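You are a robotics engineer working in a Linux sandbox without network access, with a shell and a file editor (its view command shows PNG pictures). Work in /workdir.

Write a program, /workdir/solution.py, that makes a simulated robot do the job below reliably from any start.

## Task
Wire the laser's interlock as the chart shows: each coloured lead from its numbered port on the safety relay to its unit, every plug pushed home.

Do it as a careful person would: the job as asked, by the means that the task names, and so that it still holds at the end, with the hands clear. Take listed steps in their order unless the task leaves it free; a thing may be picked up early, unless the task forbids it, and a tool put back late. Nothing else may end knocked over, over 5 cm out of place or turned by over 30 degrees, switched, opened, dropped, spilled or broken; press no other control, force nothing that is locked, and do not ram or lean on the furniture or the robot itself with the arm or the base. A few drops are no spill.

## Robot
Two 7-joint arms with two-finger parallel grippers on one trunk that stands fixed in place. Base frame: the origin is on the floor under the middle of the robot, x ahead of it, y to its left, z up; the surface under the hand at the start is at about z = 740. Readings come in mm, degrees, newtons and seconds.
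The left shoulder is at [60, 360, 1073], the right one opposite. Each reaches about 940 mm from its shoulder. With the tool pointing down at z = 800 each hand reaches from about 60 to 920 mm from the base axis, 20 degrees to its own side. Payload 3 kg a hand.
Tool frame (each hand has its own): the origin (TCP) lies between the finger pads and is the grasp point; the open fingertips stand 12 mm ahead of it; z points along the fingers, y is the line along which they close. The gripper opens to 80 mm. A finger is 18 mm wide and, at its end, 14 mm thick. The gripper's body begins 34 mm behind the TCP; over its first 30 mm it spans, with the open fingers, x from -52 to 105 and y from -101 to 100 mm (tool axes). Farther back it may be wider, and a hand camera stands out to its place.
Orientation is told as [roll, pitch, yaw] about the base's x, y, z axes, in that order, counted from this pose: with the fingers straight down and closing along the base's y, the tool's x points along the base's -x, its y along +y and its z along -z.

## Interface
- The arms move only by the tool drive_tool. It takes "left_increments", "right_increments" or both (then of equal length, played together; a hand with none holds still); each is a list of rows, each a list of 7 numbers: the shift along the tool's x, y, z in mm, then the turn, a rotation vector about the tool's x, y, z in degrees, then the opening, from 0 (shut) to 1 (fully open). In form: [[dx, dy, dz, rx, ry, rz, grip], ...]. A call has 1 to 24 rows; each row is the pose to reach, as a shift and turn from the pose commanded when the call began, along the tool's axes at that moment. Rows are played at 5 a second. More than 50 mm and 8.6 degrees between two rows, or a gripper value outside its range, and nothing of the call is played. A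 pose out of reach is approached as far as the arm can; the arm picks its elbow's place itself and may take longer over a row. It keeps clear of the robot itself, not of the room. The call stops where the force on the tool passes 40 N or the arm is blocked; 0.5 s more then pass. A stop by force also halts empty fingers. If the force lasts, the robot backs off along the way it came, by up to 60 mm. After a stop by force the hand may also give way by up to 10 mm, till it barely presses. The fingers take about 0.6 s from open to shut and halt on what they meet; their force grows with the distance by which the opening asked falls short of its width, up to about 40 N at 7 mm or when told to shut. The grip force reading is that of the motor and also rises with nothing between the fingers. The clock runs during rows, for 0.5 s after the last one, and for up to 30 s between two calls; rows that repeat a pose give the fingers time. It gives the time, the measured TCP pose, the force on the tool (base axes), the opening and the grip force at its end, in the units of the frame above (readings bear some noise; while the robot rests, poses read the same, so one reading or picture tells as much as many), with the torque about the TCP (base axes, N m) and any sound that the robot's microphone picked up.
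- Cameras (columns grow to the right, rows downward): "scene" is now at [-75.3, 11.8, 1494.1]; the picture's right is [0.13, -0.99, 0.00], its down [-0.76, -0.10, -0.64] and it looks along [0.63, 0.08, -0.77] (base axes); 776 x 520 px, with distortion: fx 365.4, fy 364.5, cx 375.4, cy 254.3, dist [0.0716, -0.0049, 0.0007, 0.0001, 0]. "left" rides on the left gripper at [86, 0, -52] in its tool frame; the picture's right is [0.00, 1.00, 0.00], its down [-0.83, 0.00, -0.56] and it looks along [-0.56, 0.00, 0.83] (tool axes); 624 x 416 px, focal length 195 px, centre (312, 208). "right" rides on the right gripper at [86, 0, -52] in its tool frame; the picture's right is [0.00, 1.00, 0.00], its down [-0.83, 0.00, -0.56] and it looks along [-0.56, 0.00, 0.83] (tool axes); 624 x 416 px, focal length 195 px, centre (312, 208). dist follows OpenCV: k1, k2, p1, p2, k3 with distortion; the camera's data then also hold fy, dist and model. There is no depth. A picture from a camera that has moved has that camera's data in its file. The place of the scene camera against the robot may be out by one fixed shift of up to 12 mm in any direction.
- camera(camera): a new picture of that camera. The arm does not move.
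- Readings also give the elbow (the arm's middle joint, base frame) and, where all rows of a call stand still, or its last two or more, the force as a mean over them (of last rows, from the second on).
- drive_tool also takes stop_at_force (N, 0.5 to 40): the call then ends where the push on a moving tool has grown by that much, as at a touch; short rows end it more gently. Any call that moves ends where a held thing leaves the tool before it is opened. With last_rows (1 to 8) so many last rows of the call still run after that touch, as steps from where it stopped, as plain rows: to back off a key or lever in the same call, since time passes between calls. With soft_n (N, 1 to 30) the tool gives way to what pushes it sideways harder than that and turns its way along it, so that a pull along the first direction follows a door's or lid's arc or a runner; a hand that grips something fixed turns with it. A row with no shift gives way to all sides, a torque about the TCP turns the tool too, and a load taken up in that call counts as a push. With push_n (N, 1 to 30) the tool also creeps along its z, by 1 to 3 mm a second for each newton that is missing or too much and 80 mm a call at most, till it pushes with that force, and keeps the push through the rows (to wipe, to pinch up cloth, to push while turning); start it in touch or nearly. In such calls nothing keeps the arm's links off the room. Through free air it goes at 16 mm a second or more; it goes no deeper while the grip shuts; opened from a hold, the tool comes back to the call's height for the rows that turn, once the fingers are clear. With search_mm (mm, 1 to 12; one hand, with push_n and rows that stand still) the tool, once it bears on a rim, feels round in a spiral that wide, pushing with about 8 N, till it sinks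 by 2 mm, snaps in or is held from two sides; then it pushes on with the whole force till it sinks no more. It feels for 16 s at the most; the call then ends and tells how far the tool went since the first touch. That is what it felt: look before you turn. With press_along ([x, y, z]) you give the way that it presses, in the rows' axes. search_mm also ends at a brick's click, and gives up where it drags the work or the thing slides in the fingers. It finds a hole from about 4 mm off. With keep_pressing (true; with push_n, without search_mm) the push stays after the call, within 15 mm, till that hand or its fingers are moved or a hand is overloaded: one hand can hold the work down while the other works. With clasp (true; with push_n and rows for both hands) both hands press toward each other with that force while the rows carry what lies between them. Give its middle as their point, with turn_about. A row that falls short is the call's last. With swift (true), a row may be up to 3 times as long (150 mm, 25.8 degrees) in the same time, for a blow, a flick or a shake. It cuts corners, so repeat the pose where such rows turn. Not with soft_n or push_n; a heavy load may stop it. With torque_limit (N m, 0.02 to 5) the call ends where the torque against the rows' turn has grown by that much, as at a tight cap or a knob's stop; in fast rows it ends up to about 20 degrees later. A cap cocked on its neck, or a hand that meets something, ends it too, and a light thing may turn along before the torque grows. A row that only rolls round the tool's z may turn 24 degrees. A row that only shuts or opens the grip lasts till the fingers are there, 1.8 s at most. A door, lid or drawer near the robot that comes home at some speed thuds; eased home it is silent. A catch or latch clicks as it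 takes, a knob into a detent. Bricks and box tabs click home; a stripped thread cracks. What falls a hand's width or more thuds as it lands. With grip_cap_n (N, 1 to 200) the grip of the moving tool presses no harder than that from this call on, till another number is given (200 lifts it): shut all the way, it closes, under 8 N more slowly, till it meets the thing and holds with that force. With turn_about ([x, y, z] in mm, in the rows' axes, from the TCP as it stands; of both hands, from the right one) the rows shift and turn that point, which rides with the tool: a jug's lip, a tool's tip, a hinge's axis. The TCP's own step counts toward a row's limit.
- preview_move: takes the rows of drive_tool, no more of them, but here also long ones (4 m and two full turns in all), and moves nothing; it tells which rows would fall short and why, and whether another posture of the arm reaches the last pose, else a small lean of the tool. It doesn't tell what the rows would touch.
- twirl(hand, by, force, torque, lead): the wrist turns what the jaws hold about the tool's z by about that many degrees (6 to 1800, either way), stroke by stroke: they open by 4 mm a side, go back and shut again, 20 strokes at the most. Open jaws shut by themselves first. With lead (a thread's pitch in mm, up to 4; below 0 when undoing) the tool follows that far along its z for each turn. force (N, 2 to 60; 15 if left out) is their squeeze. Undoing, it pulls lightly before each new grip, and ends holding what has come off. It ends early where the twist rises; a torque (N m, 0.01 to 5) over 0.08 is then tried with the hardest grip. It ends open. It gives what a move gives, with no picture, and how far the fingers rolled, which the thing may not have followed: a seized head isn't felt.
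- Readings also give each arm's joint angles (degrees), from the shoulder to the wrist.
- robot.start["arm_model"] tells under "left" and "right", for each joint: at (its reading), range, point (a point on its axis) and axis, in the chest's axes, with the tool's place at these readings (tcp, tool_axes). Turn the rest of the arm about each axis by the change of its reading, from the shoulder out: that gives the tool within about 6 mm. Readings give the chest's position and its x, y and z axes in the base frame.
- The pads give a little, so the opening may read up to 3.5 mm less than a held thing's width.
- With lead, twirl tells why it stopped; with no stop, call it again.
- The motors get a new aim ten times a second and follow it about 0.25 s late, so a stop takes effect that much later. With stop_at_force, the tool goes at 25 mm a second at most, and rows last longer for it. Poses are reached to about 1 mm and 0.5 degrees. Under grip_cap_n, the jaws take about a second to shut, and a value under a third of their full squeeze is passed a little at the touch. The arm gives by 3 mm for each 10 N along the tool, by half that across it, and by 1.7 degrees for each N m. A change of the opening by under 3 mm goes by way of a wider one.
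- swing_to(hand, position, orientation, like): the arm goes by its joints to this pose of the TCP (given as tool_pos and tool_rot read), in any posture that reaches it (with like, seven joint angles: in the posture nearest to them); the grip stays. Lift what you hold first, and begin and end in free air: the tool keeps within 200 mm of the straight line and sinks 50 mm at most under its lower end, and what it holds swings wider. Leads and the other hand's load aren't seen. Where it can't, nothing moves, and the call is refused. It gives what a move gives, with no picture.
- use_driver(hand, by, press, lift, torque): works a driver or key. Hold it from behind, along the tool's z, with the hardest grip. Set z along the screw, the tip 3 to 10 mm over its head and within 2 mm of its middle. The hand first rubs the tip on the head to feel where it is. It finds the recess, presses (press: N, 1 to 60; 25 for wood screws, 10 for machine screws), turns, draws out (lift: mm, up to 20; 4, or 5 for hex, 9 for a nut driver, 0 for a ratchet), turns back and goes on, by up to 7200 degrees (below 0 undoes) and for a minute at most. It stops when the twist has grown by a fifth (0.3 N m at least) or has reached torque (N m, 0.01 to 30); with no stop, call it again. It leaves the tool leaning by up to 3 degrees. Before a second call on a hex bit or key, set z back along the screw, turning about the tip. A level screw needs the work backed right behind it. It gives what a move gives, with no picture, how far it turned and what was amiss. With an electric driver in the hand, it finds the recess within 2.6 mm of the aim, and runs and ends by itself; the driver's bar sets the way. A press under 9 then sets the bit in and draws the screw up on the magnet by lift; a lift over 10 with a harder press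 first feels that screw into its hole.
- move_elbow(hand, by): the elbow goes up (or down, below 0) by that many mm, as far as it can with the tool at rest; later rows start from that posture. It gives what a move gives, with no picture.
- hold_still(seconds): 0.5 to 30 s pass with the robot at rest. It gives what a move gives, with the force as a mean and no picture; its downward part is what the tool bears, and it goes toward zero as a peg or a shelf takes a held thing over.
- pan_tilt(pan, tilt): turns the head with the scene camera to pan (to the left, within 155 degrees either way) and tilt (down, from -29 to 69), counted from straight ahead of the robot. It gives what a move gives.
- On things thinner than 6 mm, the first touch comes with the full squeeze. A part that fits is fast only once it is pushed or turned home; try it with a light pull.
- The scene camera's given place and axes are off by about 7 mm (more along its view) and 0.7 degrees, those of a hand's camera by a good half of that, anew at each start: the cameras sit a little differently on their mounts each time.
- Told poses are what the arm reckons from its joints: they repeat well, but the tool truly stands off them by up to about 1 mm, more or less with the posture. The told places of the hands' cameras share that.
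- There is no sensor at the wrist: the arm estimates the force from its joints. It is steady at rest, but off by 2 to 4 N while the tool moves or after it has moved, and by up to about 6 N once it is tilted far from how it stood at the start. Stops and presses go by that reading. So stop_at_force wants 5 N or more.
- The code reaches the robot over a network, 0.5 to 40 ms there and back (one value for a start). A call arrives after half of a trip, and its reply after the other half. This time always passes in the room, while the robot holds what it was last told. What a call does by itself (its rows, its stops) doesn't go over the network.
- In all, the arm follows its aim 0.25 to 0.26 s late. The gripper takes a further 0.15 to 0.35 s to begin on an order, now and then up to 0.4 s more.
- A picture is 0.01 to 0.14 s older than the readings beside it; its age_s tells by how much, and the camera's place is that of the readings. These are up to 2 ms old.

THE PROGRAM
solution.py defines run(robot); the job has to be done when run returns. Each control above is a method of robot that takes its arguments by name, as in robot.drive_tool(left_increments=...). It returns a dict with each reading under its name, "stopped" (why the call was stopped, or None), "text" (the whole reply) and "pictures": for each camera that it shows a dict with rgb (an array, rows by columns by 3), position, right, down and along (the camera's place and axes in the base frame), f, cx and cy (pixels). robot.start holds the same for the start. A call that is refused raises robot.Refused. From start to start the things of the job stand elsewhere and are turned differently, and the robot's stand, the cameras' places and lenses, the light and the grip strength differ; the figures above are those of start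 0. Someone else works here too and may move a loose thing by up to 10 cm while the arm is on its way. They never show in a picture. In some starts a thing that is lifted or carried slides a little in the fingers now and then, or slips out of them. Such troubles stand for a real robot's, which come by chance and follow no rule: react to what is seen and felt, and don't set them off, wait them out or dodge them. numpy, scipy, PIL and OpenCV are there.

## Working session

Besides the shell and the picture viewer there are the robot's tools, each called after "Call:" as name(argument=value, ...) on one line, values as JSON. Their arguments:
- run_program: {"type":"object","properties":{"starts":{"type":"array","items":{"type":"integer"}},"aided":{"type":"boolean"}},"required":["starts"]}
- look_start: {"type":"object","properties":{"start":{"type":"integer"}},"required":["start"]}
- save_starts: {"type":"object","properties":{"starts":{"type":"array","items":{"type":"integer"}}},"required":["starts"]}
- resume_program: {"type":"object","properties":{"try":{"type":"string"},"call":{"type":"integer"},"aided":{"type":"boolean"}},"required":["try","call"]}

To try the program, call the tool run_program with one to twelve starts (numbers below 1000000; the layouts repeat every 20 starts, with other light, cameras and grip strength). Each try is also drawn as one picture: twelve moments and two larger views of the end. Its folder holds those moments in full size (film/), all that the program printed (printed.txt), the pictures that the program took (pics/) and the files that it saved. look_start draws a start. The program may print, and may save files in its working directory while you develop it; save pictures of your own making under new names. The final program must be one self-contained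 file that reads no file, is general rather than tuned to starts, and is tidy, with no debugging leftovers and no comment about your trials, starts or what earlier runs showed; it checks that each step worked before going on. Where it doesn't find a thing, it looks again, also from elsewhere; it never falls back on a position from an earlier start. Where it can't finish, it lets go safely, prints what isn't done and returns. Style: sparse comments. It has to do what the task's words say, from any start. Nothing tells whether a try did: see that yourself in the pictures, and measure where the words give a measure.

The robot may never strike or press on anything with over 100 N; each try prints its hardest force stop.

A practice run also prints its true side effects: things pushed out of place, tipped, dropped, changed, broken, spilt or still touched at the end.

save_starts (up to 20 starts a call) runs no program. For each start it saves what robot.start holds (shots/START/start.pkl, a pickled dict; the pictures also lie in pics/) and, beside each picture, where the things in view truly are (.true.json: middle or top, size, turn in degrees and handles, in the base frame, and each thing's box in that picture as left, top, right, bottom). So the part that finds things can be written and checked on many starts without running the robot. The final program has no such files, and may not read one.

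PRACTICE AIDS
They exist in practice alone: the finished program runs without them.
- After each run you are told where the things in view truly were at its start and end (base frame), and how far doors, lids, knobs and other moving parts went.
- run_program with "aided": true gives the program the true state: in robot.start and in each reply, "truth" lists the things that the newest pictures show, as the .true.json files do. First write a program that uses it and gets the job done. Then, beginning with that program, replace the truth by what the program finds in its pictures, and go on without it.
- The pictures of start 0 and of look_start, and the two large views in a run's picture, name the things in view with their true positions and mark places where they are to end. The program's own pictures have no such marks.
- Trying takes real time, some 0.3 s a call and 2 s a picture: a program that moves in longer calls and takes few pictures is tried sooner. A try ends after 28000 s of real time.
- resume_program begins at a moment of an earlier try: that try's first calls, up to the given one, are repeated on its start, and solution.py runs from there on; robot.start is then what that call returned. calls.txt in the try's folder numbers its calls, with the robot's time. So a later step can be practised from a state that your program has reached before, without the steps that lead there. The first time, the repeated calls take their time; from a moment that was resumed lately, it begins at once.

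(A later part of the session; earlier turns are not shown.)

```bash
cd /workdir; cat src/30_leads.py
```

```text
def ramp(value, low, high):
    return np.clip((value - low) / (high - low), 0.0, 1.0)


def disc(radius):
    return np.hypot(*np.mgrid[-int(radius):int(radius) + 1, -int(radius):int(radius) + 1]) <= radius


def without_specks(mask, least):
    labels, _ = ndimage.label(mask, np.ones((3, 3)))
    return mask & (np.bincount(labels.ravel())[labels] >= least)


class LeadView:
    """A view sorted into the leads' colours; `open` leaves out the fingers and the boxes."""

    def __init__(self, view, panel):
        self.view, self.place, self.rays = view, view.place, view.rays()
        x, y, _ = np.moveaxis(self.place + self.rays * (BENCH - self.place[2]) / np.minimum(self.rays[..., 2:], -1e-3), 2, 0)
        at_face = self.place[1] + self.rays[..., 1] * (panel.face - self.place[0]) / np.maximum(self.rays[..., 0], 1e-3)
        boxes = (x > panel.face - 1) & (panel.covers(y) | panel.covers(at_face) | (x > panel.face + 70))
        fingers = view.project(view.fingertip)[1] - 3
        self.open = ~boxes & (np.indices(x.shape)[0] < fingers)
        bench = self.open & (x > panel.face - 230) & (x < panel.face) & (abs(y - self.place[1]) < 300)
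        if bench.sum() < 2000:
            bench = self.open
        level = np.median(view.rgb[bench & (view.grey > 0.55 * np.percentile(view.grey[bench], 80))], 0)
        rgb = cv2.GaussianBlur(view.rgb / level, (0, 0), 0.5)
        strength, hue = chroma(rgb)
        coarse = np.where(self.open, rgb.mean(2), 1.0)[4::8, 4::8]
        light = cv2.resize(np.clip(ndimage.median_filter(coarse, 9), 0.85, 1.5), x.shape[::-1]).astype(np.float32)
        self.tints = {name: ramp(strength / light, 0.12 * full, 0.6 * full) * (abs(wrap(hue - middle)) < spread)
                      for name, (middle, spread, full) in HUES.items()}
        pale = rgb.min(2) / light * (strength < 0.35 * light)
        peak = ndimage.maximum_filter(cv2.GaussianBlur(pale, (0, 0), 1.5), 21)
        self.tints["white"] = ramp(pale, 1.12, np.maximum(0.4 + 0.62 * peak, 1.4))
        self.shade = rgb.mean(2)

    def sample(self, image, points):
        return self.view.sample((image * self.open).astype(np.float32), points)


def plug_outline(place, rays, pose):
    """How far rays pass outside a plug's coloured part, and how far behind its tip; pose is x, y, z, yaw, rise."""
    axis = -heading(pose[3], pose[4])
    offset = place - pose[:3] + GRIP_BACK * axis
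    ray_along, start = rays @ axis, offset @ axis
    flat, aside = rays - ray_along[:, None] * axis, offset - start * axis
    sine = np.linalg.norm(flat, axis=1) + 1e-9
    reach = -(flat @ aside) / sine ** 2
    miss = np.linalg.norm(aside + reach[:, None] * flat, axis=1)
    station, slope = start + reach * ray_along, ray_along / sine
    outside = np.full(len(rays), 99.0)
    for first, last, radius in PLUG_STEPS:
        beyond = abs(station - np.clip(station, first, last))
        edge = np.maximum(miss - radius, (beyond - abs(slope) * np.sqrt(np.maximum(radius ** 2 - miss ** 2, 0))) * sine)
        outside = np.minimum(outside, np.where(beyond > 0, edge, miss - radius))
    entry = station - slope * np.sqrt(np.maximum(BODY_RADIUS ** 2 - miss ** 2, 0))
    return np.maximum(outside, (PLUG_STEPS[0][0] - entry) * sine), station


def fit_plug(views, colour, pose, free, blurs=(2.5, 1.2)):
    """Adjusts the `free` entries of a plug's pose to the views; also gives the match, 1 at best."""
    pose = np.array(pose, float)
    for blur in blurs:
        patches, covered, whole = [], 0, 1
        for lead in views:
            u, v = lead.view.project(pose[:3])
            half = 55 * lead.view.f / max((pose[:3] - lead.place) @ lead.view.axes[2], 30.0)
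            skip = int(half / 70) + 1
            box = np.s_[max(int(v - half), 0):max(int(v + half), 0):skip, max(int(u - half), 0):max(int(u + half), 0):skip]
            rays, own = lead.rays[box].reshape(-1, 3), lead.tints[colour][box].ravel()
            hidden = sum(lead.tints[other][box].ravel() for other in HUES if other != colour) > 0.5
            outside, station = plug_outline(lead.place, rays, pose)
            weight = np.where((station < 23) & (colour == "white"), GLINT_WEIGHT, 1.0)
            near = (outside < 2 + 2 * blur) & (station < 56) & lead.open[box].ravel()
            keep = near & ~hidden
            covered, whole = covered + np.sum(near & hidden & (outside < 0)), whole + np.sum(near & (outside < 0))
            patches.append((lead.place, rays[keep], own[keep], weight[keep]))
        seen, weight = (np.concatenate([patch[k] for patch in patches]) for k in (2, 3))
        if seen.sum() < 25:
            return pose, 0.0

        def drawn(values):
            pose[free] = values
            return np.concatenate([0.5 - 0.5 * np.tanh(plug_outline(place, rays, pose)[0] / blur) for place, rays, *_ in patches])

        start, scale = pose[free], np.array([1, 1, 1, 4, 4.0])[free]
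        change = least_squares(lambda change: np.r_[weight * (drawn(start + (change - 1) * scale) - seen), (change - 1) * 0.05],
                               np.ones(len(free)), diff_step=1e-2, xtol=1e-3, ftol=1e-4, max_nfev=25).x
        model = drawn(start + (change - 1) * scale)
    if min(model.std(), seen.std()) < 0.05:
        return pose, 0.0
    spread = np.cov(model, seen, aweights=weight ** 2)
    return pose, float(spread[0, 1] / np.sqrt(spread[0, 0] * spread[1, 1])) - 0.4 * covered / whole


def settled(pose):
    """A fitted pose made to rest on the bench: exactly flat where it is nearly so."""
    raised = max(pose[2] - BENCH - BODY_RADIUS, 0)
    rise = max(pose[4], -3 * raised - 3)
    flat = raised < 2.6 and abs(rise) < 5.5
    return np.array([*pose[:2], BENCH + BODY_RADIUS + (0 if flat else raised), pose[3], 0 if flat else rise])


@functools.cache
def plug_templates():
    """A plug's outline from above for every ten degrees of yaw."""
    rays = grid([18 * CELL, 18 * CELL, -1e4], [0, -CELL, 0], [-CELL, 0, 0], 37, 37).reshape(-1, 3) / 1e4
    outlines = (plug_outline(1e4 * UP, rays / np.linalg.norm(rays, axis=1, keepdims=True), np.array([0, 0, 0, yaw, 0]))[0]
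                for yaw in range(0, 360, 10))
    return [(0.5 - 0.5 * np.tanh(outline / 1.5)).reshape(37, 37).astype(np.float32) for outline in outlines]


def plausibility(lead, colour, pose):
    """What speaks against a fitted plug: no cable behind it, its colour ahead of it, or its body out of view."""
    fans = pose[:3] - 24 * heading(pose[3]) - np.array([15, 22, 29])[:, None, None] * [heading(pose[3] + a) for a in range(-52, 53, 4)]
    tail = np.minimum(sum(lead.sample(tint, fans) * (1 if name == colour else 0.5) for name, tint in lead.tints.items()), 1)
    body, collar = (grid(pose[:3] + ahead * heading(pose[3]), step * heading(pose[3]), UP, 8, 1) for ahead, step in ((-12, 3), (14, 1)))
    return -0.2 * (1 - tail.max(1).mean()) - 0.12 * lead.sample(lead.tints[colour], collar).min() - 0.5 * (1 - lead.sample(lead.open, body).mean())


def find_plugs(lead, colour, cells, allowed):
    """Plugs of a colour that lie on the bench, as (pose, match)."""
    cells = cells + 5 * UP
    tint = lead.sample(lead.tints[colour], cells)
    thick = cv2.GaussianBlur(cv2.filter2D(tint, -1, disc(6.2 / CELL) / disc(6.2 / CELL).sum()), (0, 0), 1.0)
    peaks = np.argwhere((thick == ndimage.maximum_filter(thick, int(20 / CELL))) & (thick > 0.55) & allowed)
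    found = []
    for i, j in sorted(peaks, key=lambda p: -thick[tuple(p)])[:6]:
        patch = np.pad(tint, 23)[i:i + 47, j:j + 47]
        scores = np.array([cv2.matchTemplate(patch, template, cv2.TM_CCOEFF_NORMED) for template in plug_templates()])
        score = scores.max((1, 2))
        fits = []
        for k in [k for k in np.argsort(-score) if score[k] >= max(score[k - 1], score[(k + 1) % 36], 0.75 * score.max())][:2]:
            place = cells[i, j, :2] - CELL * (np.array(np.unravel_index(scores[k].argmax(), scores[k].shape)) - 5)
            pose, match = fit_plug([lead], colour, [*place, BENCH + BODY_RADIUS, 10 * k, 0], [0, 1, 3])
            fits.append((np.r_[pose[:3], wrap(pose[3]), 0], match + plausibility(lead, colour, pose)))
        found.append(max(fits, key=lambda fit: fit[1]))
    return [(pose, match) for pose, match in found if match > 0.7]


def metal_points(pose):
    """Points on the outline of a plug's pin and collar, seen from above."""
    ahead, left = heading(pose[3]), heading(pose[3] + 90)
    return np.array([pose[:3] + (GRIP_BACK - back) * ahead + side * (4 if back < 12 else BODY_RADIUS) * left
                     for back in range(0, 25, 3) for side in (-1, 0, 1)])


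def clutter(views, pose, others):
    """Places (x, y) round a plug where a finger would meet something else."""
    cells = grid([pose[0] + 45, pose[1] + 45, 0], [0, -1, 0], [-1, 0, 0], 91, 91)
    heights = BENCH + np.array([3.0, 8.0, 14.0, 22.0] if len(views) > 1 else [3.0])
    taken = np.ones((len(heights), 91, 91), bool)
    for lead in views:
        anything = sum(lead.tints.values())
        for k, height in enumerate(heights):
            rays = (cells + height * UP - lead.place).reshape(-1, 3)
            outside, _ = plug_outline(lead.place, rays / np.linalg.norm(rays, axis=1, keepdims=True), pose)
            taken[k] &= (lead.sample(anything, cells + height * UP) > 0.5) & (outside.reshape(91, 91) > 2.5)
    points = cells[without_specks(taken.any(0), 14)]
    offsets = points - pose[:3]
    own = (abs(offsets @ heading(pose[3] + 90)) < 11) & (offsets @ heading(pose[3]) > 5)
    return np.vstack([points[~own]] + [metal_points(other) for other in others])[:, :2]


def crossings(masks):
    """Where one lead's mask breaks off at another and goes on beyond it, as (lower, upper, cell)."""
    for lower, mask in masks.items():
        pieces = ndimage.value_indices(ndimage.label(mask, np.ones((3, 3)))[0], ignore_value=0).values()
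        for one, other in itertools.combinations([np.transpose(piece) for piece in pieces], 2):
            apart, nearest = KDTree(one).query(other)
            gap = np.rint(np.linspace(one[nearest[apart.argmin()]], other[apart.argmin()], 21)).astype(int)
            if apart.min() * CELL < 65:
                yield from ((lower, upper, tuple(gap[10])) for upper in masks
                            if upper != lower and masks[upper][tuple(gap.T)].mean() > 0.2)


class Layout:
    """The bench from above: where each lead and its loose plugs lie."""

    def __init__(self, views, panel, seated):
        self.views, self.panel = views, panel
        self.cells = grid([panel.face + 70, panel.middle + 800, BENCH + 3], [0, -CELL, 0], [-CELL, 0, 0], 1060, 270)
        seen = np.array([lead.sample(lead.open, self.cells) > 0.99 for lead in views])
        apart = np.array([np.linalg.norm(self.cells - lead.place, axis=2) for lead in views])
        self.nearest = np.where(seen, apart, 9999).argmin(0)
        self.zones = [ndimage.maximum_filter(self.nearest == k, 41) for k in range(len(views))]

        shade = np.choose(self.nearest, [lead.sample(lead.shade, self.cells) for lead in views])
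        lit = ndimage.binary_opening(ndimage.binary_closing(shade > 0.55, disc(4)), disc(8))
        self.bench = without_specks(ndimage.binary_fill_holes(lit), 5000)
        self.edge_room = ndimage.distance_transform_edt(self.bench | (self.cells[..., 0] > panel.face - 60)) * CELL
        self.plugs = {colour: self.loose_plugs(colour, seated[colour]) if len(seated[colour]) < 2 else [] for colour in COLOURS}
        metal = np.zeros(self.bench.shape, bool)
        for pose in sum(self.plugs.values(), []):
            metal[self.index(metal_points(pose))] = True
        around = ndimage.distance_transform_edt(~self.bench) * CELL < 45
        masks = [{colour: without_specks((lead.sample(tint, self.cells) > 0.4) & around, 12) for colour, tint in lead.tints.items()}
                 for lead in views]
        for own in masks:
            own["white"] = without_specks(ndimage.binary_opening(own["white"], np.ones((2, 2))) & ~ndimage.binary_dilation(metal, disc(4)), 20)
        self.cables = {colour: without_specks(np.choose(self.nearest, [own[colour] for own in masks]) & (self.edge_room > 10), 30)
                       for colour in COLOURS}
        self.crossings = [(lower, upper, self.cells[cell]) for k, own in enumerate(masks)
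                          for lower, upper, cell in crossings(own) if self.zones[k][cell]]

    def loose_plugs(self, colour, ends):
        """Plugs on the bench, surest first, other than those that are in the sockets `ends`."""
        found, plugs = [], []
        near_boxes = (self.edge_room > 0) & (abs(self.cells[..., 1] - self.panel.middle) < (self.panel.left - self.panel.middle + 60))
        for lead, zone in zip(self.views, self.zones):
            area = (self.bench | near_boxes) & zone
            for end in ends:
                ray = self.panel.sockets[end] - [GRIP_BACK - SEATED_DEPTH + 5, 0, 0] - lead.place
                area &= np.linalg.norm(self.cells - lead.place - ray * (BENCH + 5 - lead.place[2]) / ray[2], axis=2) > 26
            found += find_plugs(lead, colour, self.cells, area)
        for pose, _ in sorted(found, key=lambda fit: -fit[1]):
            if all(np.linalg.norm(pose[:2] - other[:2]) > 13 for other in plugs):
                plugs.append(pose)
        return plugs[:2 - len(ends)]

    def index(self, points):
        steps = np.rint((self.cells[0, 0, :2] - np.asarray(points)[..., :2]) / CELL).astype(int)
        return tuple(np.moveaxis(np.clip(steps, 0, np.array(self.cells.shape[:2]) - 1), -1, 0))

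    def at(self, image, points):
        return image[self.index(points)]

    def others(self, pose):
        return [other for other in sum(self.plugs.values(), []) if 12 < np.linalg.norm(other[:2] - pose[:2]) < 90]

    def room(self, colours):
        """For each cell, the distance to the nearest lead of these colours."""
        taken = np.any([self.cables[colour] for colour in colours] + [np.zeros_like(self.bench)], 0)
        return ndimage.distance_transform_edt(~taken) * CELL if taken.any() else np.full(taken.shape, 999.0)
```

```bash
cd /workdir; cat src/40_plan.py
```

```text
Grip = namedtuple("Grip", "cost pos angles opening back")
Leg = namedtuple("Leg", "side y near hands")
Move = namedtuple("Move", "colour hand pose grip route socket")


def grips(panel, pose, obstacles):
    """Ways to take a plug between the fingers, best first."""
    found = []
    for turn, back, opening in itertools.product((0, 10, -10, 20, -20, 30, -30), (1.5, 5.0, 9.0), (26.0, 21.0)):
        yaw, wide = wrap(pose[3] + turn), opening + 0.45 * abs(turn)
        pos = pose[:3] - back * heading(pose[3], pose[4]) + GRIP_HEIGHT * UP
        ahead, aside = np.array([heading(yaw)[:2], heading(yaw + 90)[:2]]) @ (obstacles - pos[:2]).T
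        room = np.max([abs(ahead - 1.5) - 9.5, 6 - abs(aside), abs(aside) - wide / 2 - 14], 0).min(initial=9.0)
        gap = panel.gap(pos, yaw)
        if gap > 3 and abs(yaw) < 160:
            cost = abs(turn) / 12 + (back - 1.5) / 5 + 0.7 * (opening < 26) + max(10 - gap, 0) / 5
            cost += max(6 - room, 0) / 2 + (9 - room) * (room < 0.5)
            found.append(Grip(cost, pos, (0.0, GRIP_PITCH, yaw), wide, back))
    return sorted(found, key=lambda grip: grip.cost)


def stations_of(panel, move):
    """The way of a move: ready, two looks, over the plug, the grip, the route, and off again."""
    x = min(move.pose[0] + 45, panel.face - 65)
    looks = move.hand.within_reach([(np.array([x, move.pose[1] + side, BENCH + 125]), (0, 0, 0)) for side in (45, -45)])
    ready = (np.array([panel.standoff, looks[0][0][1] - 45, BENCH + 240]), (0, 0, 0))
    above = (move.grip.pos + 60 * UP, move.grip.angles)
    last = move.route[-1][0]
    return ([ready, *looks, above, (move.grip.pos, move.grip.angles)]
            + [(pos, angles) for pos, angles, _ in move.route]
            + [(last + ([27, 0, 0] if move.socket else [0, 0, -28]), move.route[-1][1]), (last + 100 * UP, move.route[-1][1])])


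class Planner:
    """Chooses the next plug to move, the hand for it and its way."""

    def __init__(self, job, layout):
        self.job, self.layout, self.panel = job, layout, job.panel
        self.open = {colour: [end for end in ends if end not in job.seated] for colour, ends in job.ends.items()}
        self.grips, self.reach = {}, {}
        self.rooms = {colour: layout.room(set(COLOURS) - {colour}) for colour in COLOURS if self.open[colour]}
        self.spans = {colour: (self.panel.sockets[right][1] - 20, self.panel.sockets[left][1] + 20)
                      for colour, (left, right) in job.ends.items()}
        self.over = {colour: [other for other in COLOURS if other != colour and layout.lies_under(colour, other)]
                     for colour in self.rooms}
        self.servers = {end: self.hands_at(15, socket[1]) for end, socket in self.panel.sockets.items()}
        self.legs = {colour: tuple(self.leg(colour, pose) for pose in layout.plugs[colour] if not self.shut_in(colour, pose))
                     for colour, ends in self.open.items() if len(ends) == 2}
        self.legs = {colour: legs for colour, legs in self.legs.items() if legs}
        self.parks = self.parks_needed(self.legs, None, 2)

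    def hands_at(self, depth, y, yaw=0):
        if (depth, y, yaw) not in self.reach:
            stations = [(self.point(depth, y, 16), (0, GRIP_PITCH, yaw)), (self.point(85, y, 440), LEVEL)]
            self.reach[depth, y, yaw] = frozenset(hand for hand in self.job.hands if hand.reaches(stations))
        return self.reach[depth, y, yaw]

    def starters(self, colour, side):
        """The hands that can seat a lead's first plug when the rest of the lead lies to that side."""
        end = self.job.ends[colour][side > 0]
        return self.servers[end] & self.hands_at(85, self.panel.sockets[end][1] + 25 * side)

    def far_end(self, colour, pose):
        """Where the rest of a plug's lead lies, and on which side of the plug (1 for left)."""
        rest = [other[:3] for other in self.layout.plugs[colour] if other is not pose]
        cable = self.layout.cells[self.layout.cables[colour]]
        far = rest[0] if rest else cable.mean(0) if len(cable) else pose[:3]
        return far, 1 if (far - pose[:3]) @ heading(pose[3] + 90) > 0 else -1

    def leg(self, colour, pose):
        depth = self.panel.face - pose[0]
        hands = self.hands_at(depth, pose[1], pose[3]) if any(grip.cost < 8 for grip in self.grip_of(colour, pose)) else frozenset()
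        return Leg(self.far_end(colour, pose)[1], pose[1], depth < LOOP_DEPTH, hands)

    def parked_legs(self, y, side):
        return Leg(side, y, True, self.hands_at(105, y)), Leg(-side, y + 145 * side, True, self.hands_at(170, y + 145 * side))

    def shut_in(self, colour, pose):
        """Whether a plug lies within the loop of a wired lead that passes over its cable."""
        return self.panel.face - pose[0] < LOOP_DEPTH and any(
            not self.open[other] and self.spans[other][0] < pose[1] < self.spans[other][1] for other in self.over[colour])

    def after_wiring(self, legs, colour):
        low, high = self.spans[colour]
        return {other: tuple(leg for leg in own if not (leg.near and low < leg.y < high))
                for other, own in legs.items() if other != colour}

    def workable(self, legs, unmoved, parks):
        """Whether the loose leads can be wired top first, each by a plug in the open, with so many laid aside."""
        if not all(legs.values()):
            return False
        free = {colour: own for colour, own in legs.items() if colour not in unmoved or not self.beneath(colour) & unmoved}
        for colour, own in free.items():
            if any(leg.hands & self.starters(colour, leg.side) for leg in own) \
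                    and self.workable(self.after_wiring(legs, colour), unmoved - {colour}, parks):
                return True
        for colour, own in free.items() if parks else ():
            taken = [leg.y for other in legs if other != colour for leg in legs[other]]
            spots = max([self.panel.left - 90] + taken) + 135, min([self.panel.right + 90] + taken) - 135
            for leg, middle in itertools.product(own, spots):
                y = round(middle) - 72 * leg.side
                if leg.hands & self.hands_at(105, y) & self.hands_at(85, y + 100 * leg.side) \
                        and self.workable({**legs, colour: self.parked_legs(y, leg.side)}, unmoved - {colour}, parks - 1):
                    return True
        return not legs

    def beneath(self, colour):
        return {other for other in self.over[colour] if self.open[other] and colour not in self.over[other]}

    def parks_needed(self, legs, moved, most):
        if not all(legs.values()):
            return most + 2
        unmoved = set(self.legs) - {moved}
        return next((parks for parks in range(most + 1) if self.workable(legs, unmoved, parks)), most + 1)

    def point(self, depth, y, height):
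        return np.array([self.panel.face - depth, y, BENCH + height])

    def lift(self, grip, y):
        back = np.array([min(grip.pos[0], self.panel.face - 100), y, BENCH + 88])
        return [(grip.pos + 25 * UP, grip.angles, 0), (back, LEVEL, 0)]

    def hoist(self, lift_y, land_y, y):
        """Lifts the whole lead clear, and lays its far plug on the bench on the way down."""
        return [
            (self.point(95, lift_y, 355), LEVEL, 0), (self.point(95, lift_y, 440), LEVEL, 14),
            (self.point(85, land_y, 440), LEVEL, int(np.clip(8 + abs(land_y - lift_y) / 22, 10, 24))),
            (self.point(85, land_y, 390), LEVEL, 6), (self.point(140, land_y, 310), LEVEL, 0), (self.point(105, y, 90), LEVEL, 0)]

    def approach(self, end):
        socket = self.panel.sockets[end]
        return [(socket + [-72, 0, 45], LEVEL, 0), (socket + [-56, 0, GRIP_HEIGHT], LEVEL, 0)]

    def landing_cost(self, colour, land_y, side):
        line = self.point(170, land_y + 45 * side, 0) + np.arange(-35, 36, 7)[:, None] * heading(40 * side)
        room = np.minimum(self.layout.at(self.rooms[colour], line), self.layout.at(self.layout.edge_room, line))
        return max(45 - room.min(), 0) / 12

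    def grip_of(self, colour, pose):
        if tuple(pose) not in self.grips:
            lead = self.layout.views[self.layout.at(self.layout.nearest, pose)]
            self.grips[tuple(pose)] = grips(self.panel, pose, clutter([lead], pose, self.layout.others(pose)))
        return self.grips[tuple(pose)]

    def first_moves(self, hand, colour, pose):
        far, side = self.far_end(colour, pose)
        lift_y = hand.within_reach([(self.point(95, far[1], 440), LEVEL)])[0][0][1]
        second, first = self.job.ends[colour][::side]
        y = self.panel.sockets[first][1]
        base = UNDER * (len(self.beneath(colour)) + 1.5 * self.shut_in(colour, pose)) + abs(lift_y - far[1]) / 80
        left = self.after_wiring(self.legs, colour)
        covered = sum(len(self.legs[other]) - len(own) for other, own in left.items())
        wired = base + COVER * covered + PARK * self.parks_needed(left, colour, 2)
        for other in self.layout.plugs[colour]:
            if other is not pose and 70 < side * (other[1] - y) < 220 and abs(pose[1] - y) < 130 and abs(other[3]) < 50 \
                    and 70 < self.panel.face - other[0] < 200 and self.leg(colour, other).hands & self.servers[second] \
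                    and any(grip.cost < 1 for grip in self.grip_of(colour, other)):
                yield wired, (pose[1] + y) / 2, self.approach(first), first
        for offset in (100, 80, 120, 60, 140, 40, 20):
            land_y = y + side * offset
            stuck = not self.hands_at(170, land_y + 45 * side, 40 * side) & self.servers[second]
            cost = wired + 1 + abs(offset - 100) / 50 + self.landing_cost(colour, land_y, side) + PARK * stuck
            yield cost, pose[1], self.hoist(lift_y, land_y, y) + self.approach(first), first
        apart = self.layout.room(other for other in COLOURS if other != colour and self.open[other])
        for spot in round(self.panel.middle) + np.arange(-760, 761, 20):
            room = self.layout.at(apart, grid(self.point(70, spot - 15 * side, 0), [0, 10 * side, 0], [-10, 0, 0], 20, 15)).min()
            if room > 15 and abs(spot - pose[1]) > 30 and hand in self.hands_at(105, spot):
                helps = self.parks_needed({**self.legs, colour: self.parked_legs(spot, side)}, colour, self.parks - 1) < self.parks
                cost = base + 1 + PARK * (self.parks + (0 if helps else 3.5) + self.job.parks[colour] / 2)
                cost += max(55 - room, 0) / 20 + abs(spot - pose[1]) / 400 + self.landing_cost(colour, spot + 100 * side, side)
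                for depth in (105, 165):
                    room = self.spot_room(colour, depth, spot)
                    if room > 12:
                        yield (cost + max(30 - room, 0) / 6 + 2 * (depth > 105), pose[1],
                               self.hoist(lift_y, spot + 100 * side, spot) + [(self.point(depth, spot, 45), LEVEL, 0)], None)

    def spot_room(self, colour, depth, y):
        area = grid(self.point(depth - 35, y + 10, 0), [0, -10, 0], [-10, 0, 0], 3, 7)
        return min(self.layout.at(self.rooms[colour], area).min(), self.layout.at(self.layout.edge_room, area).min() - 20)

    def clear_spots(self, colour, anchor, end):
        """Places, best first, to lay down a plug whose lead is tied near `anchor`."""
        spots = []
        for depth, y in itertools.product(range(105, 200, 15), anchor + np.arange(-220, 221, 20)):
            room = self.spot_room(colour, depth, y)
            if 110 < np.hypot(depth - 25, y - anchor) < 250 and room > 0:
                stuck = not self.hands_at(depth, y) & self.servers[end]
                spots.append((max(30 - room, 0) / 6 + abs(y - self.panel.sockets[end][1]) / 200 + 2 * PARK * stuck, depth, y))
        return [(cost, self.point(depth, y, 45)) for cost, depth, y in sorted(spots)]

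    def near_spots(self, colour, y):
        spots = [(max(30 - self.spot_room(colour, depth, y + aside), 0) / 6 + (depth + abs(aside)) / 40, depth, y + aside)
                 for depth, aside in itertools.product((105, 125, 145), range(-40, 41, 20))]
        return [(cost, self.point(depth, y, 45)) for cost, depth, y in sorted(spots)]

    def second_moves(self, colour, pose):
        end = self.open[colour][0]
        yield -FINISH, 0.7 * pose[1] + 0.3 * self.panel.sockets[end][1], self.approach(end), end
        anchor = next(self.panel.sockets[other][1] for other in self.job.ends[colour] if other != end)
        for cost, spot in self.clear_spots(colour, anchor, end)[:40]:
            yield PARK * (2 + self.job.parks[colour]) - FINISH + cost, spot[1], [(spot, LEVEL, 0)], None

    def best(self):
        options = []
        for colour, ends in self.open.items():
            for pose, hand in itertools.product(self.layout.plugs[colour], self.job.hands):
                by_yaw = {grip.angles[2]: grip for grip in self.grip_of(colour, pose)[::-1] if hand.reaches([(grip.pos, grip.angles)])}
                if not by_yaw:
                    continue
                moves = self.first_moves(hand, colour, pose) if len(ends) == 2 else self.second_moves(colour, pose)
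                for (cost, y, route, end), grip in itertools.product(moves, sorted(by_yaw.values(), key=lambda grip: grip.cost)[:3]):
                    options.append((cost + grip.cost + 5 * self.job.failed(colour, pose),
                                    Move(colour, hand, pose, grip, self.lift(grip, y) + route, end)))
        best, tried = (np.inf, None), 0
        for cost, move in sorted(options, key=lambda option: option[0]):
            if cost + 1.0 > best[0] or tried > (15 if best[1] else 120):
                break
            if move.hand.reaches(leg[:2] for leg in move.route[::-1]) and move.hand.reaches(stations_of(self.panel, move)):
                tried += 1
                total = cost + move.hand.arm.best_posture(stations_of(self.panel, move))[0] / 3
                best = (total, move) if total < best[0] else best
        return best[1]
```

```bash
cd /workdir; cat src/50_job.py
```

```text
class Job:
    def __init__(self, robot):
        self.robot = robot
        self.hands = [Hand(robot, "left"), Hand(robot, "right")]
        self.panel, self.ends = None, {}
        self.seated, self.failures, self.parks = set(), [], Counter()

    def nearest_hand(self, pos, angles):
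        return min(self.hands, key=lambda hand: hand.arm.stretch(np.asarray(pos, float), angles))

    def visit(self, hand, stations):
        """Takes an open hand through the stations, shifted to within its reach; gives a view from each but the first."""
        stations = hand.within_reach(stations)
        hand.opening = 80.0
        hand.rise()
        hand.begin(stations)
        views = []
        for station in stations[1:]:
            hand.move(*station)
            views.append(hand.look())
        return views

    def sight_sockets(self):
        """The sockets from left to right, the index of port 1 among them, and the hand and view that showed them."""
        for pan, back, aside in ((None, 90, -50), (0, 120, -20), (20, 140, -90), (-20, 110, -50)):
            if pan is not None:
                self.robot.pan_tilt(pan=pan, tilt=45)
            relay = locate_relay(self.robot.camera(camera="scene")["pictures"]["scene"])
            if relay is not None:
                stations = [([relay[0] - dx, relay[1] + aside, BENCH + 260], LEVEL) for dx in (230, back)]
                hand = self.nearest_hand(*stations[1])
                view, = self.visit(hand, stations)
                found = find_rings(view, relay)
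                if found and len(found[0]) >= 2 * len(COLOURS) and found[1] + len(COLOURS) <= len(found[0]):
                    return *found, hand, view
                hand.park()
        raise Trouble("the sockets were not found")

    def calibrate(self, sockets, port, first_hand, first_view):
        """Looks at the sockets with both hands, to correct their cameras and the sockets' places."""
        views = [(self.hands.index(first_hand), first_view)]
        for k in (views[0][0], 1 - views[0][0]):
            hand = self.hands[k]
            stations = [([port[0] + dx, port[1] + (110, -170)[k] + dy, BENCH + height], angles)
                        for dx, dy, height, angles in CALIBRATION]
            views += [(k, view) for view in self.visit(hand, stations)]
            hand.move(*hand.within_reach(stations)[0])
            hand.park()
        mounts, sockets, seen = adjust(views, sockets)
        if np.median(seen) < 3:
            raise Trouble("the views of the sockets do not agree")
        for hand, mount in zip(self.hands, mounts):
            hand.mount = mount
        return sockets, [view for _, view in views]

    def read_wiring(self, ports, units, views):
        """Pairs each port with a colour and a unit, as the chart has them."""
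        labels = [unit_label(views, unit) for unit in units]
        x, y, _ = ports.mean(0)
        for dx, dy, height, pitch in CHART_STATIONS:
            stations = [([x - 200, y + dy, BENCH + height], (0, pitch / 2, 0)), ([x + dx, y + dy, BENCH + height], (0, pitch, 0))]
            hand = self.nearest_hand(*stations[1])
            self.clear_for(hand)
            rows = read_chart(self.visit(hand, stations)[0], x, y)
            order = rows and match_units(rows, labels)
            if order:
                return [(colour, port, units[k]) for (colour, _), port, k in zip(rows, ports, order)]
        raise Trouble("the chart could not be read")

    def find_panel(self):
        for hand in self.hands:
            hand.park()
        sockets, first, hand, view = self.sight_sockets()
        ports = first + np.arange(len(COLOURS))
        sockets, views = self.calibrate(sockets, sockets[ports].mean(0), hand, view)
        places, ends = {}, {}
        for number, (colour, port, unit) in enumerate(self.read_wiring(sockets[ports], np.delete(sockets, ports, 0), views), 1):
            pair = {f"port {number}": port, f"unit of port {number}": unit}
            places.update(pair)
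            ends[colour] = sorted(pair, key=lambda end: -pair[end][1])
        self.panel, self.ends = Panel(places), ends

    def look(self, hand):
        return LeadView(hand.look(), self.panel)

    def survey(self, aside, depth, height, pitch):
        views = []
        for hand in sorted(self.hands, key=lambda hand: abs(hand.pos[1] - self.panel.middle)):
            y = self.panel.middle + aside * np.sign(hand.rest[0][1])
            view, = self.visit(hand, [([self.panel.standoff, y, BENCH + 240], (0, 5, 0)),
                                      ([self.panel.face - depth, y, BENCH + height], (0, pitch, 0))])
            views.append(LeadView(view, self.panel))
        return Layout(views, self.panel, {colour: self.seated & set(ends) for colour, ends in self.ends.items()})

    def clear_for(self, hand):
        for other in self.hands:
            if other is not hand and np.linalg.norm(other.pos - other.rest[0]) > 20:
                other.park()

    def failed(self, colour, pose):
        return sum(colour == other and np.linalg.norm(place - pose[:2]) < 15 for other, place in self.failures)

    def take(self, move, layout):
        """Grips a plug and returns how far behind its tip the fingers hold it."""
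        hand, colour, stations = move.hand, move.colour, stations_of(self.panel, move)
        self.clear_for(hand)
        hand.begin(stations)
        views = []
        for station in stations[1:3]:
            hand.move(*station)
            views.append(self.look(hand))
        pose, match = fit_plug(views, colour, move.pose, [0, 1, 2, 3, 4], (6.0, 2.5, 1.2))
        if match < 0.72 or np.linalg.norm(pose[:2] - move.pose[:2]) > 30:
            raise Trouble(f"the {colour} plug is not where it was")
        options = grips(self.panel, settled(pose), clutter(views, pose, layout.others(move.pose)))
        options = [grip for grip in options if hand.reaches([(grip.pos, grip.angles)])]
        if not options or (options[0].cost > move.grip.cost + 6 and not self.failed(colour, pose)):
            raise Trouble(f"no room for the fingers at the {colour} plug")
        grip = min(options, key=lambda option: option.cost + abs(wrap(option.angles[2] - move.grip.angles[2])) / 15)
        hand.opening = grip.opening
        hand.move(grip.pos + 55 * UP, grip.angles)
        checked, match = fit_plug(views + [self.look(hand)], colour, settled(pose), [0, 1, 2, 3, 4])
        if match < 0.72 or np.linalg.norm(checked[:2] - pose[:2]) > 7:
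            raise Trouble(f"the {colour} plug has moved")
        pose = settled(checked)
        goal = pose[:3] - grip.back * heading(pose[3], pose[4]) + GRIP_HEIGHT * UP
        droop = np.clip(-pose[4], 0, min(self.panel.gap(goal, grip.angles[2]) - 3, 14))
        angles = (0, GRIP_PITCH + max(droop, 0), grip.angles[2])
        hand.move(goal + 19 * UP, angles, step=20.0)
        hand.feel(goal, angles, 3.5, 8)
        if hand.pos[2] > goal[2] + 4:
            raise Trouble(f"a finger met something beside the {colour} plug")
        hand.set_fingers(0.0)
        if not hand.holds_plug():
            raise Trouble(f"missed the {colour} plug")
        return GRIP_BACK + grip.back

    def carry(self, hand, route):
        for rows, legs in itertools.groupby(route, key=lambda leg: leg[2]):
            if rows:
                for pos, _, _ in legs:
                    hand.glide(pos, rows)
            else:
                hand.follow([leg[:2] for leg in legs], step=27.0)
            if not hand.holds_plug():
                raise Trouble("the plug slipped out of the fingers")

    def held_height(self, hand, colour, back):
        """Height of the held plug's axis against the TCP, from its upper outline between the pads."""
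        lead = self.look(hand)
        pose = np.r_[hand.pos + [back - GRIP_BACK, 0, -GRIP_HEIGHT], 0, 0]
        for _ in range(2):
            crossing = lead.place + lead.rays * (pose[0] - lead.place[0]) / np.maximum(lead.rays[..., :1], 1e-3) - pose[:3]
            lead.open = (abs(crossing[..., 1]) < 6) & (crossing[..., 2] > 1.5)
            pose, match = fit_plug([lead], colour, pose, [1, 2], (2.0, 0.7))
        return pose[2] - hand.pos[2], match

    def seat(self, hand, colour, end, back):
        socket = self.panel.sockets[end]
        height, match = self.held_height(hand, colour, back)
        if match < 0.75 or abs(height + GRIP_HEIGHT) > 7:
            raise Trouble(f"the {colour} plug sits badly in the fingers")
        mouth = socket - [back, 0, (height - GRIP_HEIGHT) / 2 if abs(height + GRIP_HEIGHT) < 1.5 else height]
        for attempt, nudge in enumerate((0, 0, 4, -4)):
            hand.move(mouth + [-11, 0, nudge], LEVEL, step=20.0)
            hand.snapped = False
            hand.feel(mouth + [SEATED_DEPTH + 5, 0, nudge], LEVEL, 2.0, 8)
            touch = hand.pos[0]
            if attempt or touch < mouth[0] + 2:
                hand.press(12, search_mm=4)
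            reached = self.push(hand)
            if not hand.holds_plug():
                raise Trouble(f"the {colour} plug slipped out of the fingers")
            if hand.snapped or reached[0] > max(touch + 3, mouth[0] + 7):
                if not hand.snapped:
                    self.straighten(hand, [reached[0] - 2, reached[1], socket[2] + GRIP_HEIGHT])
                return self.release(hand, end)
            hand.move(hand.pos - [12, 0, 0], step=4.0)
        raise Trouble(f"the {colour} plug did not go into the {end}")

    def push(self, hand):
        """Pushes the held plug as far as it goes and eases off; returns how far the hand got."""
        hand.press(22)
        reached = hand.pos
        hand.press(5)
        return reached

    def straighten(self, hand, grip):
        """Lets a plug that jams in its socket right itself, grips it anew and pushes again."""
        hand.set_fingers(23.0)
        hand.move(grip, LEVEL)
        hand.set_fingers(0.0)
        if not hand.holds_plug():
            raise Trouble("the plug fell out of its socket")
        self.push(hand)

    def release(self, hand, end):
        hand.set_fingers(24.0)
        self.seated.add(end)
        hand.follow([(hand.pos + [-4, 0, 25], LEVEL), (hand.pos + [-25, 0, 110], LEVEL)], step=25.0)

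    def put_down(self, hand):
        hand.feel([*hand.pos[:2], BENCH + BODY_RADIUS + GRIP_HEIGHT + 0.7], hand.angles, 4.0, 8)
        hand.set_fingers(26.0)
        hand.move(hand.pos + 70 * UP, step=25.0)

    def recover(self, hand, planner, move):
        """Lays down what the hand still holds, and takes it up out of the way."""
        try:
            if hand.holds_plug():
                if hand.pos[0] > self.panel.face - 55:
                    hand.move([self.panel.face - 60, *hand.pos[1:]], step=8.0)
                tied = [self.panel.sockets[end][1] for end in self.ends[move.colour] if end in self.seated]
                spots = planner.clear_spots(move.colour, tied[0], move.socket or planner.open[move.colour][0]) if tied \
                    else planner.near_spots(move.colour, hand.pos[1])
                spots = [spot for _, spot in spots if hand.reaches([(spot, LEVEL)])] + [planner.point(120, hand.pos[1], 45)]
                hand.follow([(hand.pos + [-15, 0, 35], hand.angles), (spots[0] + 45 * UP, LEVEL), (spots[0], LEVEL)], step=25.0)
                self.put_down(hand)
        except Trouble as trouble:
            print(trouble)
        hand.set_fingers(max(hand.opening, 24.0))
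        hand.rise()

    def perform(self, move, planner):
        hand, at_socket = move.hand, False
        try:
            back = self.take(move, planner.layout)
            self.carry(hand, [(hand.pos + 25 * UP, hand.angles, 0)] + move.route[1:])
            if move.socket:
                at_socket = True
                self.seat(hand, move.colour, move.socket, back)
            else:
                self.parks[move.colour] += 1
                self.put_down(hand)
        except Trouble as trouble:
            print(trouble)
            self.failures.append((move.colour, move.pose[:2]))
            self.recover(hand, planner, move)
            if at_socket:
                self.verify([move.colour])

    def inspect(self, todo, depth, aside):
        """Looks down on these sockets; returns how far the right plug stands proud in each that has it."""
        todo, proud = sorted(todo, key=lambda end: -self.panel.sockets[end][1]), {}
        while todo:
            group = [end for end in todo if self.panel.sockets[todo[0]][1] - self.panel.sockets[end][1] < 200]
            todo = todo[len(group):]
            y = (self.panel.sockets[group[0]][1] + self.panel.sockets[group[-1]][1]) / 2 + aside
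            stations = [([self.panel.standoff, y, BENCH + 240], (0, 0, 0)), ([self.panel.face - depth, y, BENCH + 165], (0, 0, 0))]
            hand = self.nearest_hand(*stations[1])
            self.clear_for(hand)
            lead = LeadView(self.visit(hand, stations)[0], self.panel)
            for end in group:
                home = self.panel.sockets[end] + [SEATED_DEPTH - GRIP_BACK, 0, 0]
                pose, match = fit_plug([lead], self.colour_at(end), [*home - [2, 0, 0], 0, 0], [0, 1], (3.0, 1.2))
                if match > 0.72 and abs(pose[1] - home[1]) < 4 and -4 < home[0] - pose[0] < SEATED_DEPTH:
                    proud[end] = home[0] - pose[0]
        return proud

    def colour_at(self, end):
        return next(colour for colour, ends in self.ends.items() if end in ends)

    def reseat(self, end, proud):
        grip = self.panel.sockets[end] + [SEATED_DEPTH - GRIP_BACK - 1.5 - proud, 0, GRIP_HEIGHT]
        stations = [([self.panel.standoff, grip[1], BENCH + 240], LEVEL), (grip + [-20, 0, 100], LEVEL), (grip + 25 * UP, LEVEL)]
        hand = self.nearest_hand(grip, LEVEL)
        self.clear_for(hand)
        hand.opening = 23.0
        hand.rise()
        hand.begin(stations + [(grip, LEVEL)])
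        hand.follow(stations[1:], step=25.0)
        if hand.feel(grip, LEVEL, 3.5, 8):
            raise Trouble(f"no room for the fingers at the {end}")
        hand.set_fingers(0.0)
        if not hand.holds_plug():
            raise Trouble(f"missed the plug at the {end}")
        self.push(hand)
        self.release(hand, end)

    def verify(self, colours):
        """Brings the record of seated plugs into line with the pictures, and pushes home any that stand proud."""
        ends = [end for colour in colours for end in self.ends[colour]]
        proud = self.inspect(ends, 20, 0)
        doubtful = [end for end in ends if proud.get(end, 0) > PROUD or (end in self.seated and end not in proud)]
        proud.update(self.inspect(doubtful, 40, 25))
        self.seated = (self.seated - set(ends)) | {end for end in proud if proud[end] <= PROUD}
        for end in proud:
            if proud[end] > PROUD:
                self.reseat(end, proud[end])
        return all(proud.get(end, np.inf) <= PROUD for end in ends)

    def advance(self):
        """Moves one plug; tells whether it found one to move."""
        for station in SURVEYS:
            planner = Planner(self, self.survey(*station))
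            move = planner.best()
            if move:
                self.perform(move, planner)
                return True
        return False

    def let_go(self):
        for hand in self.hands:
            with contextlib.suppress(Trouble):
                if hand.opening < 20:
                    hand.set_fingers(24.0)
                hand.rise()

    def wire(self):
        idle = 0
        for _ in range(MOST_STEPS):
            try:
                if not self.panel:
                    self.find_panel()
                if len(self.seated) < len(self.panel.sockets) and self.advance():
                    continue
                if self.verify(COLOURS):
                    return
            except Trouble as trouble:
                print(trouble)
                self.let_go()
            idle += 1
            if idle > 3:
                return

    def report(self):
        missing = [f"{colour} plug to {end}" for colour, ends in self.ends.items() for end in ends if end not in self.seated]
        if not self.ends:
            print("Not done: no lead is wired.")
        else:
            print("Not done: " + ", ".join(missing) if missing else "All leads are wired as the chart shows.")


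def run(robot):
    job = Job(robot)
    try:
        job.wire()
    finally:
        job.let_go()
        for hand in job.hands:
            with contextlib.suppress(Trouble):
                hand.park()
        job.report()
```

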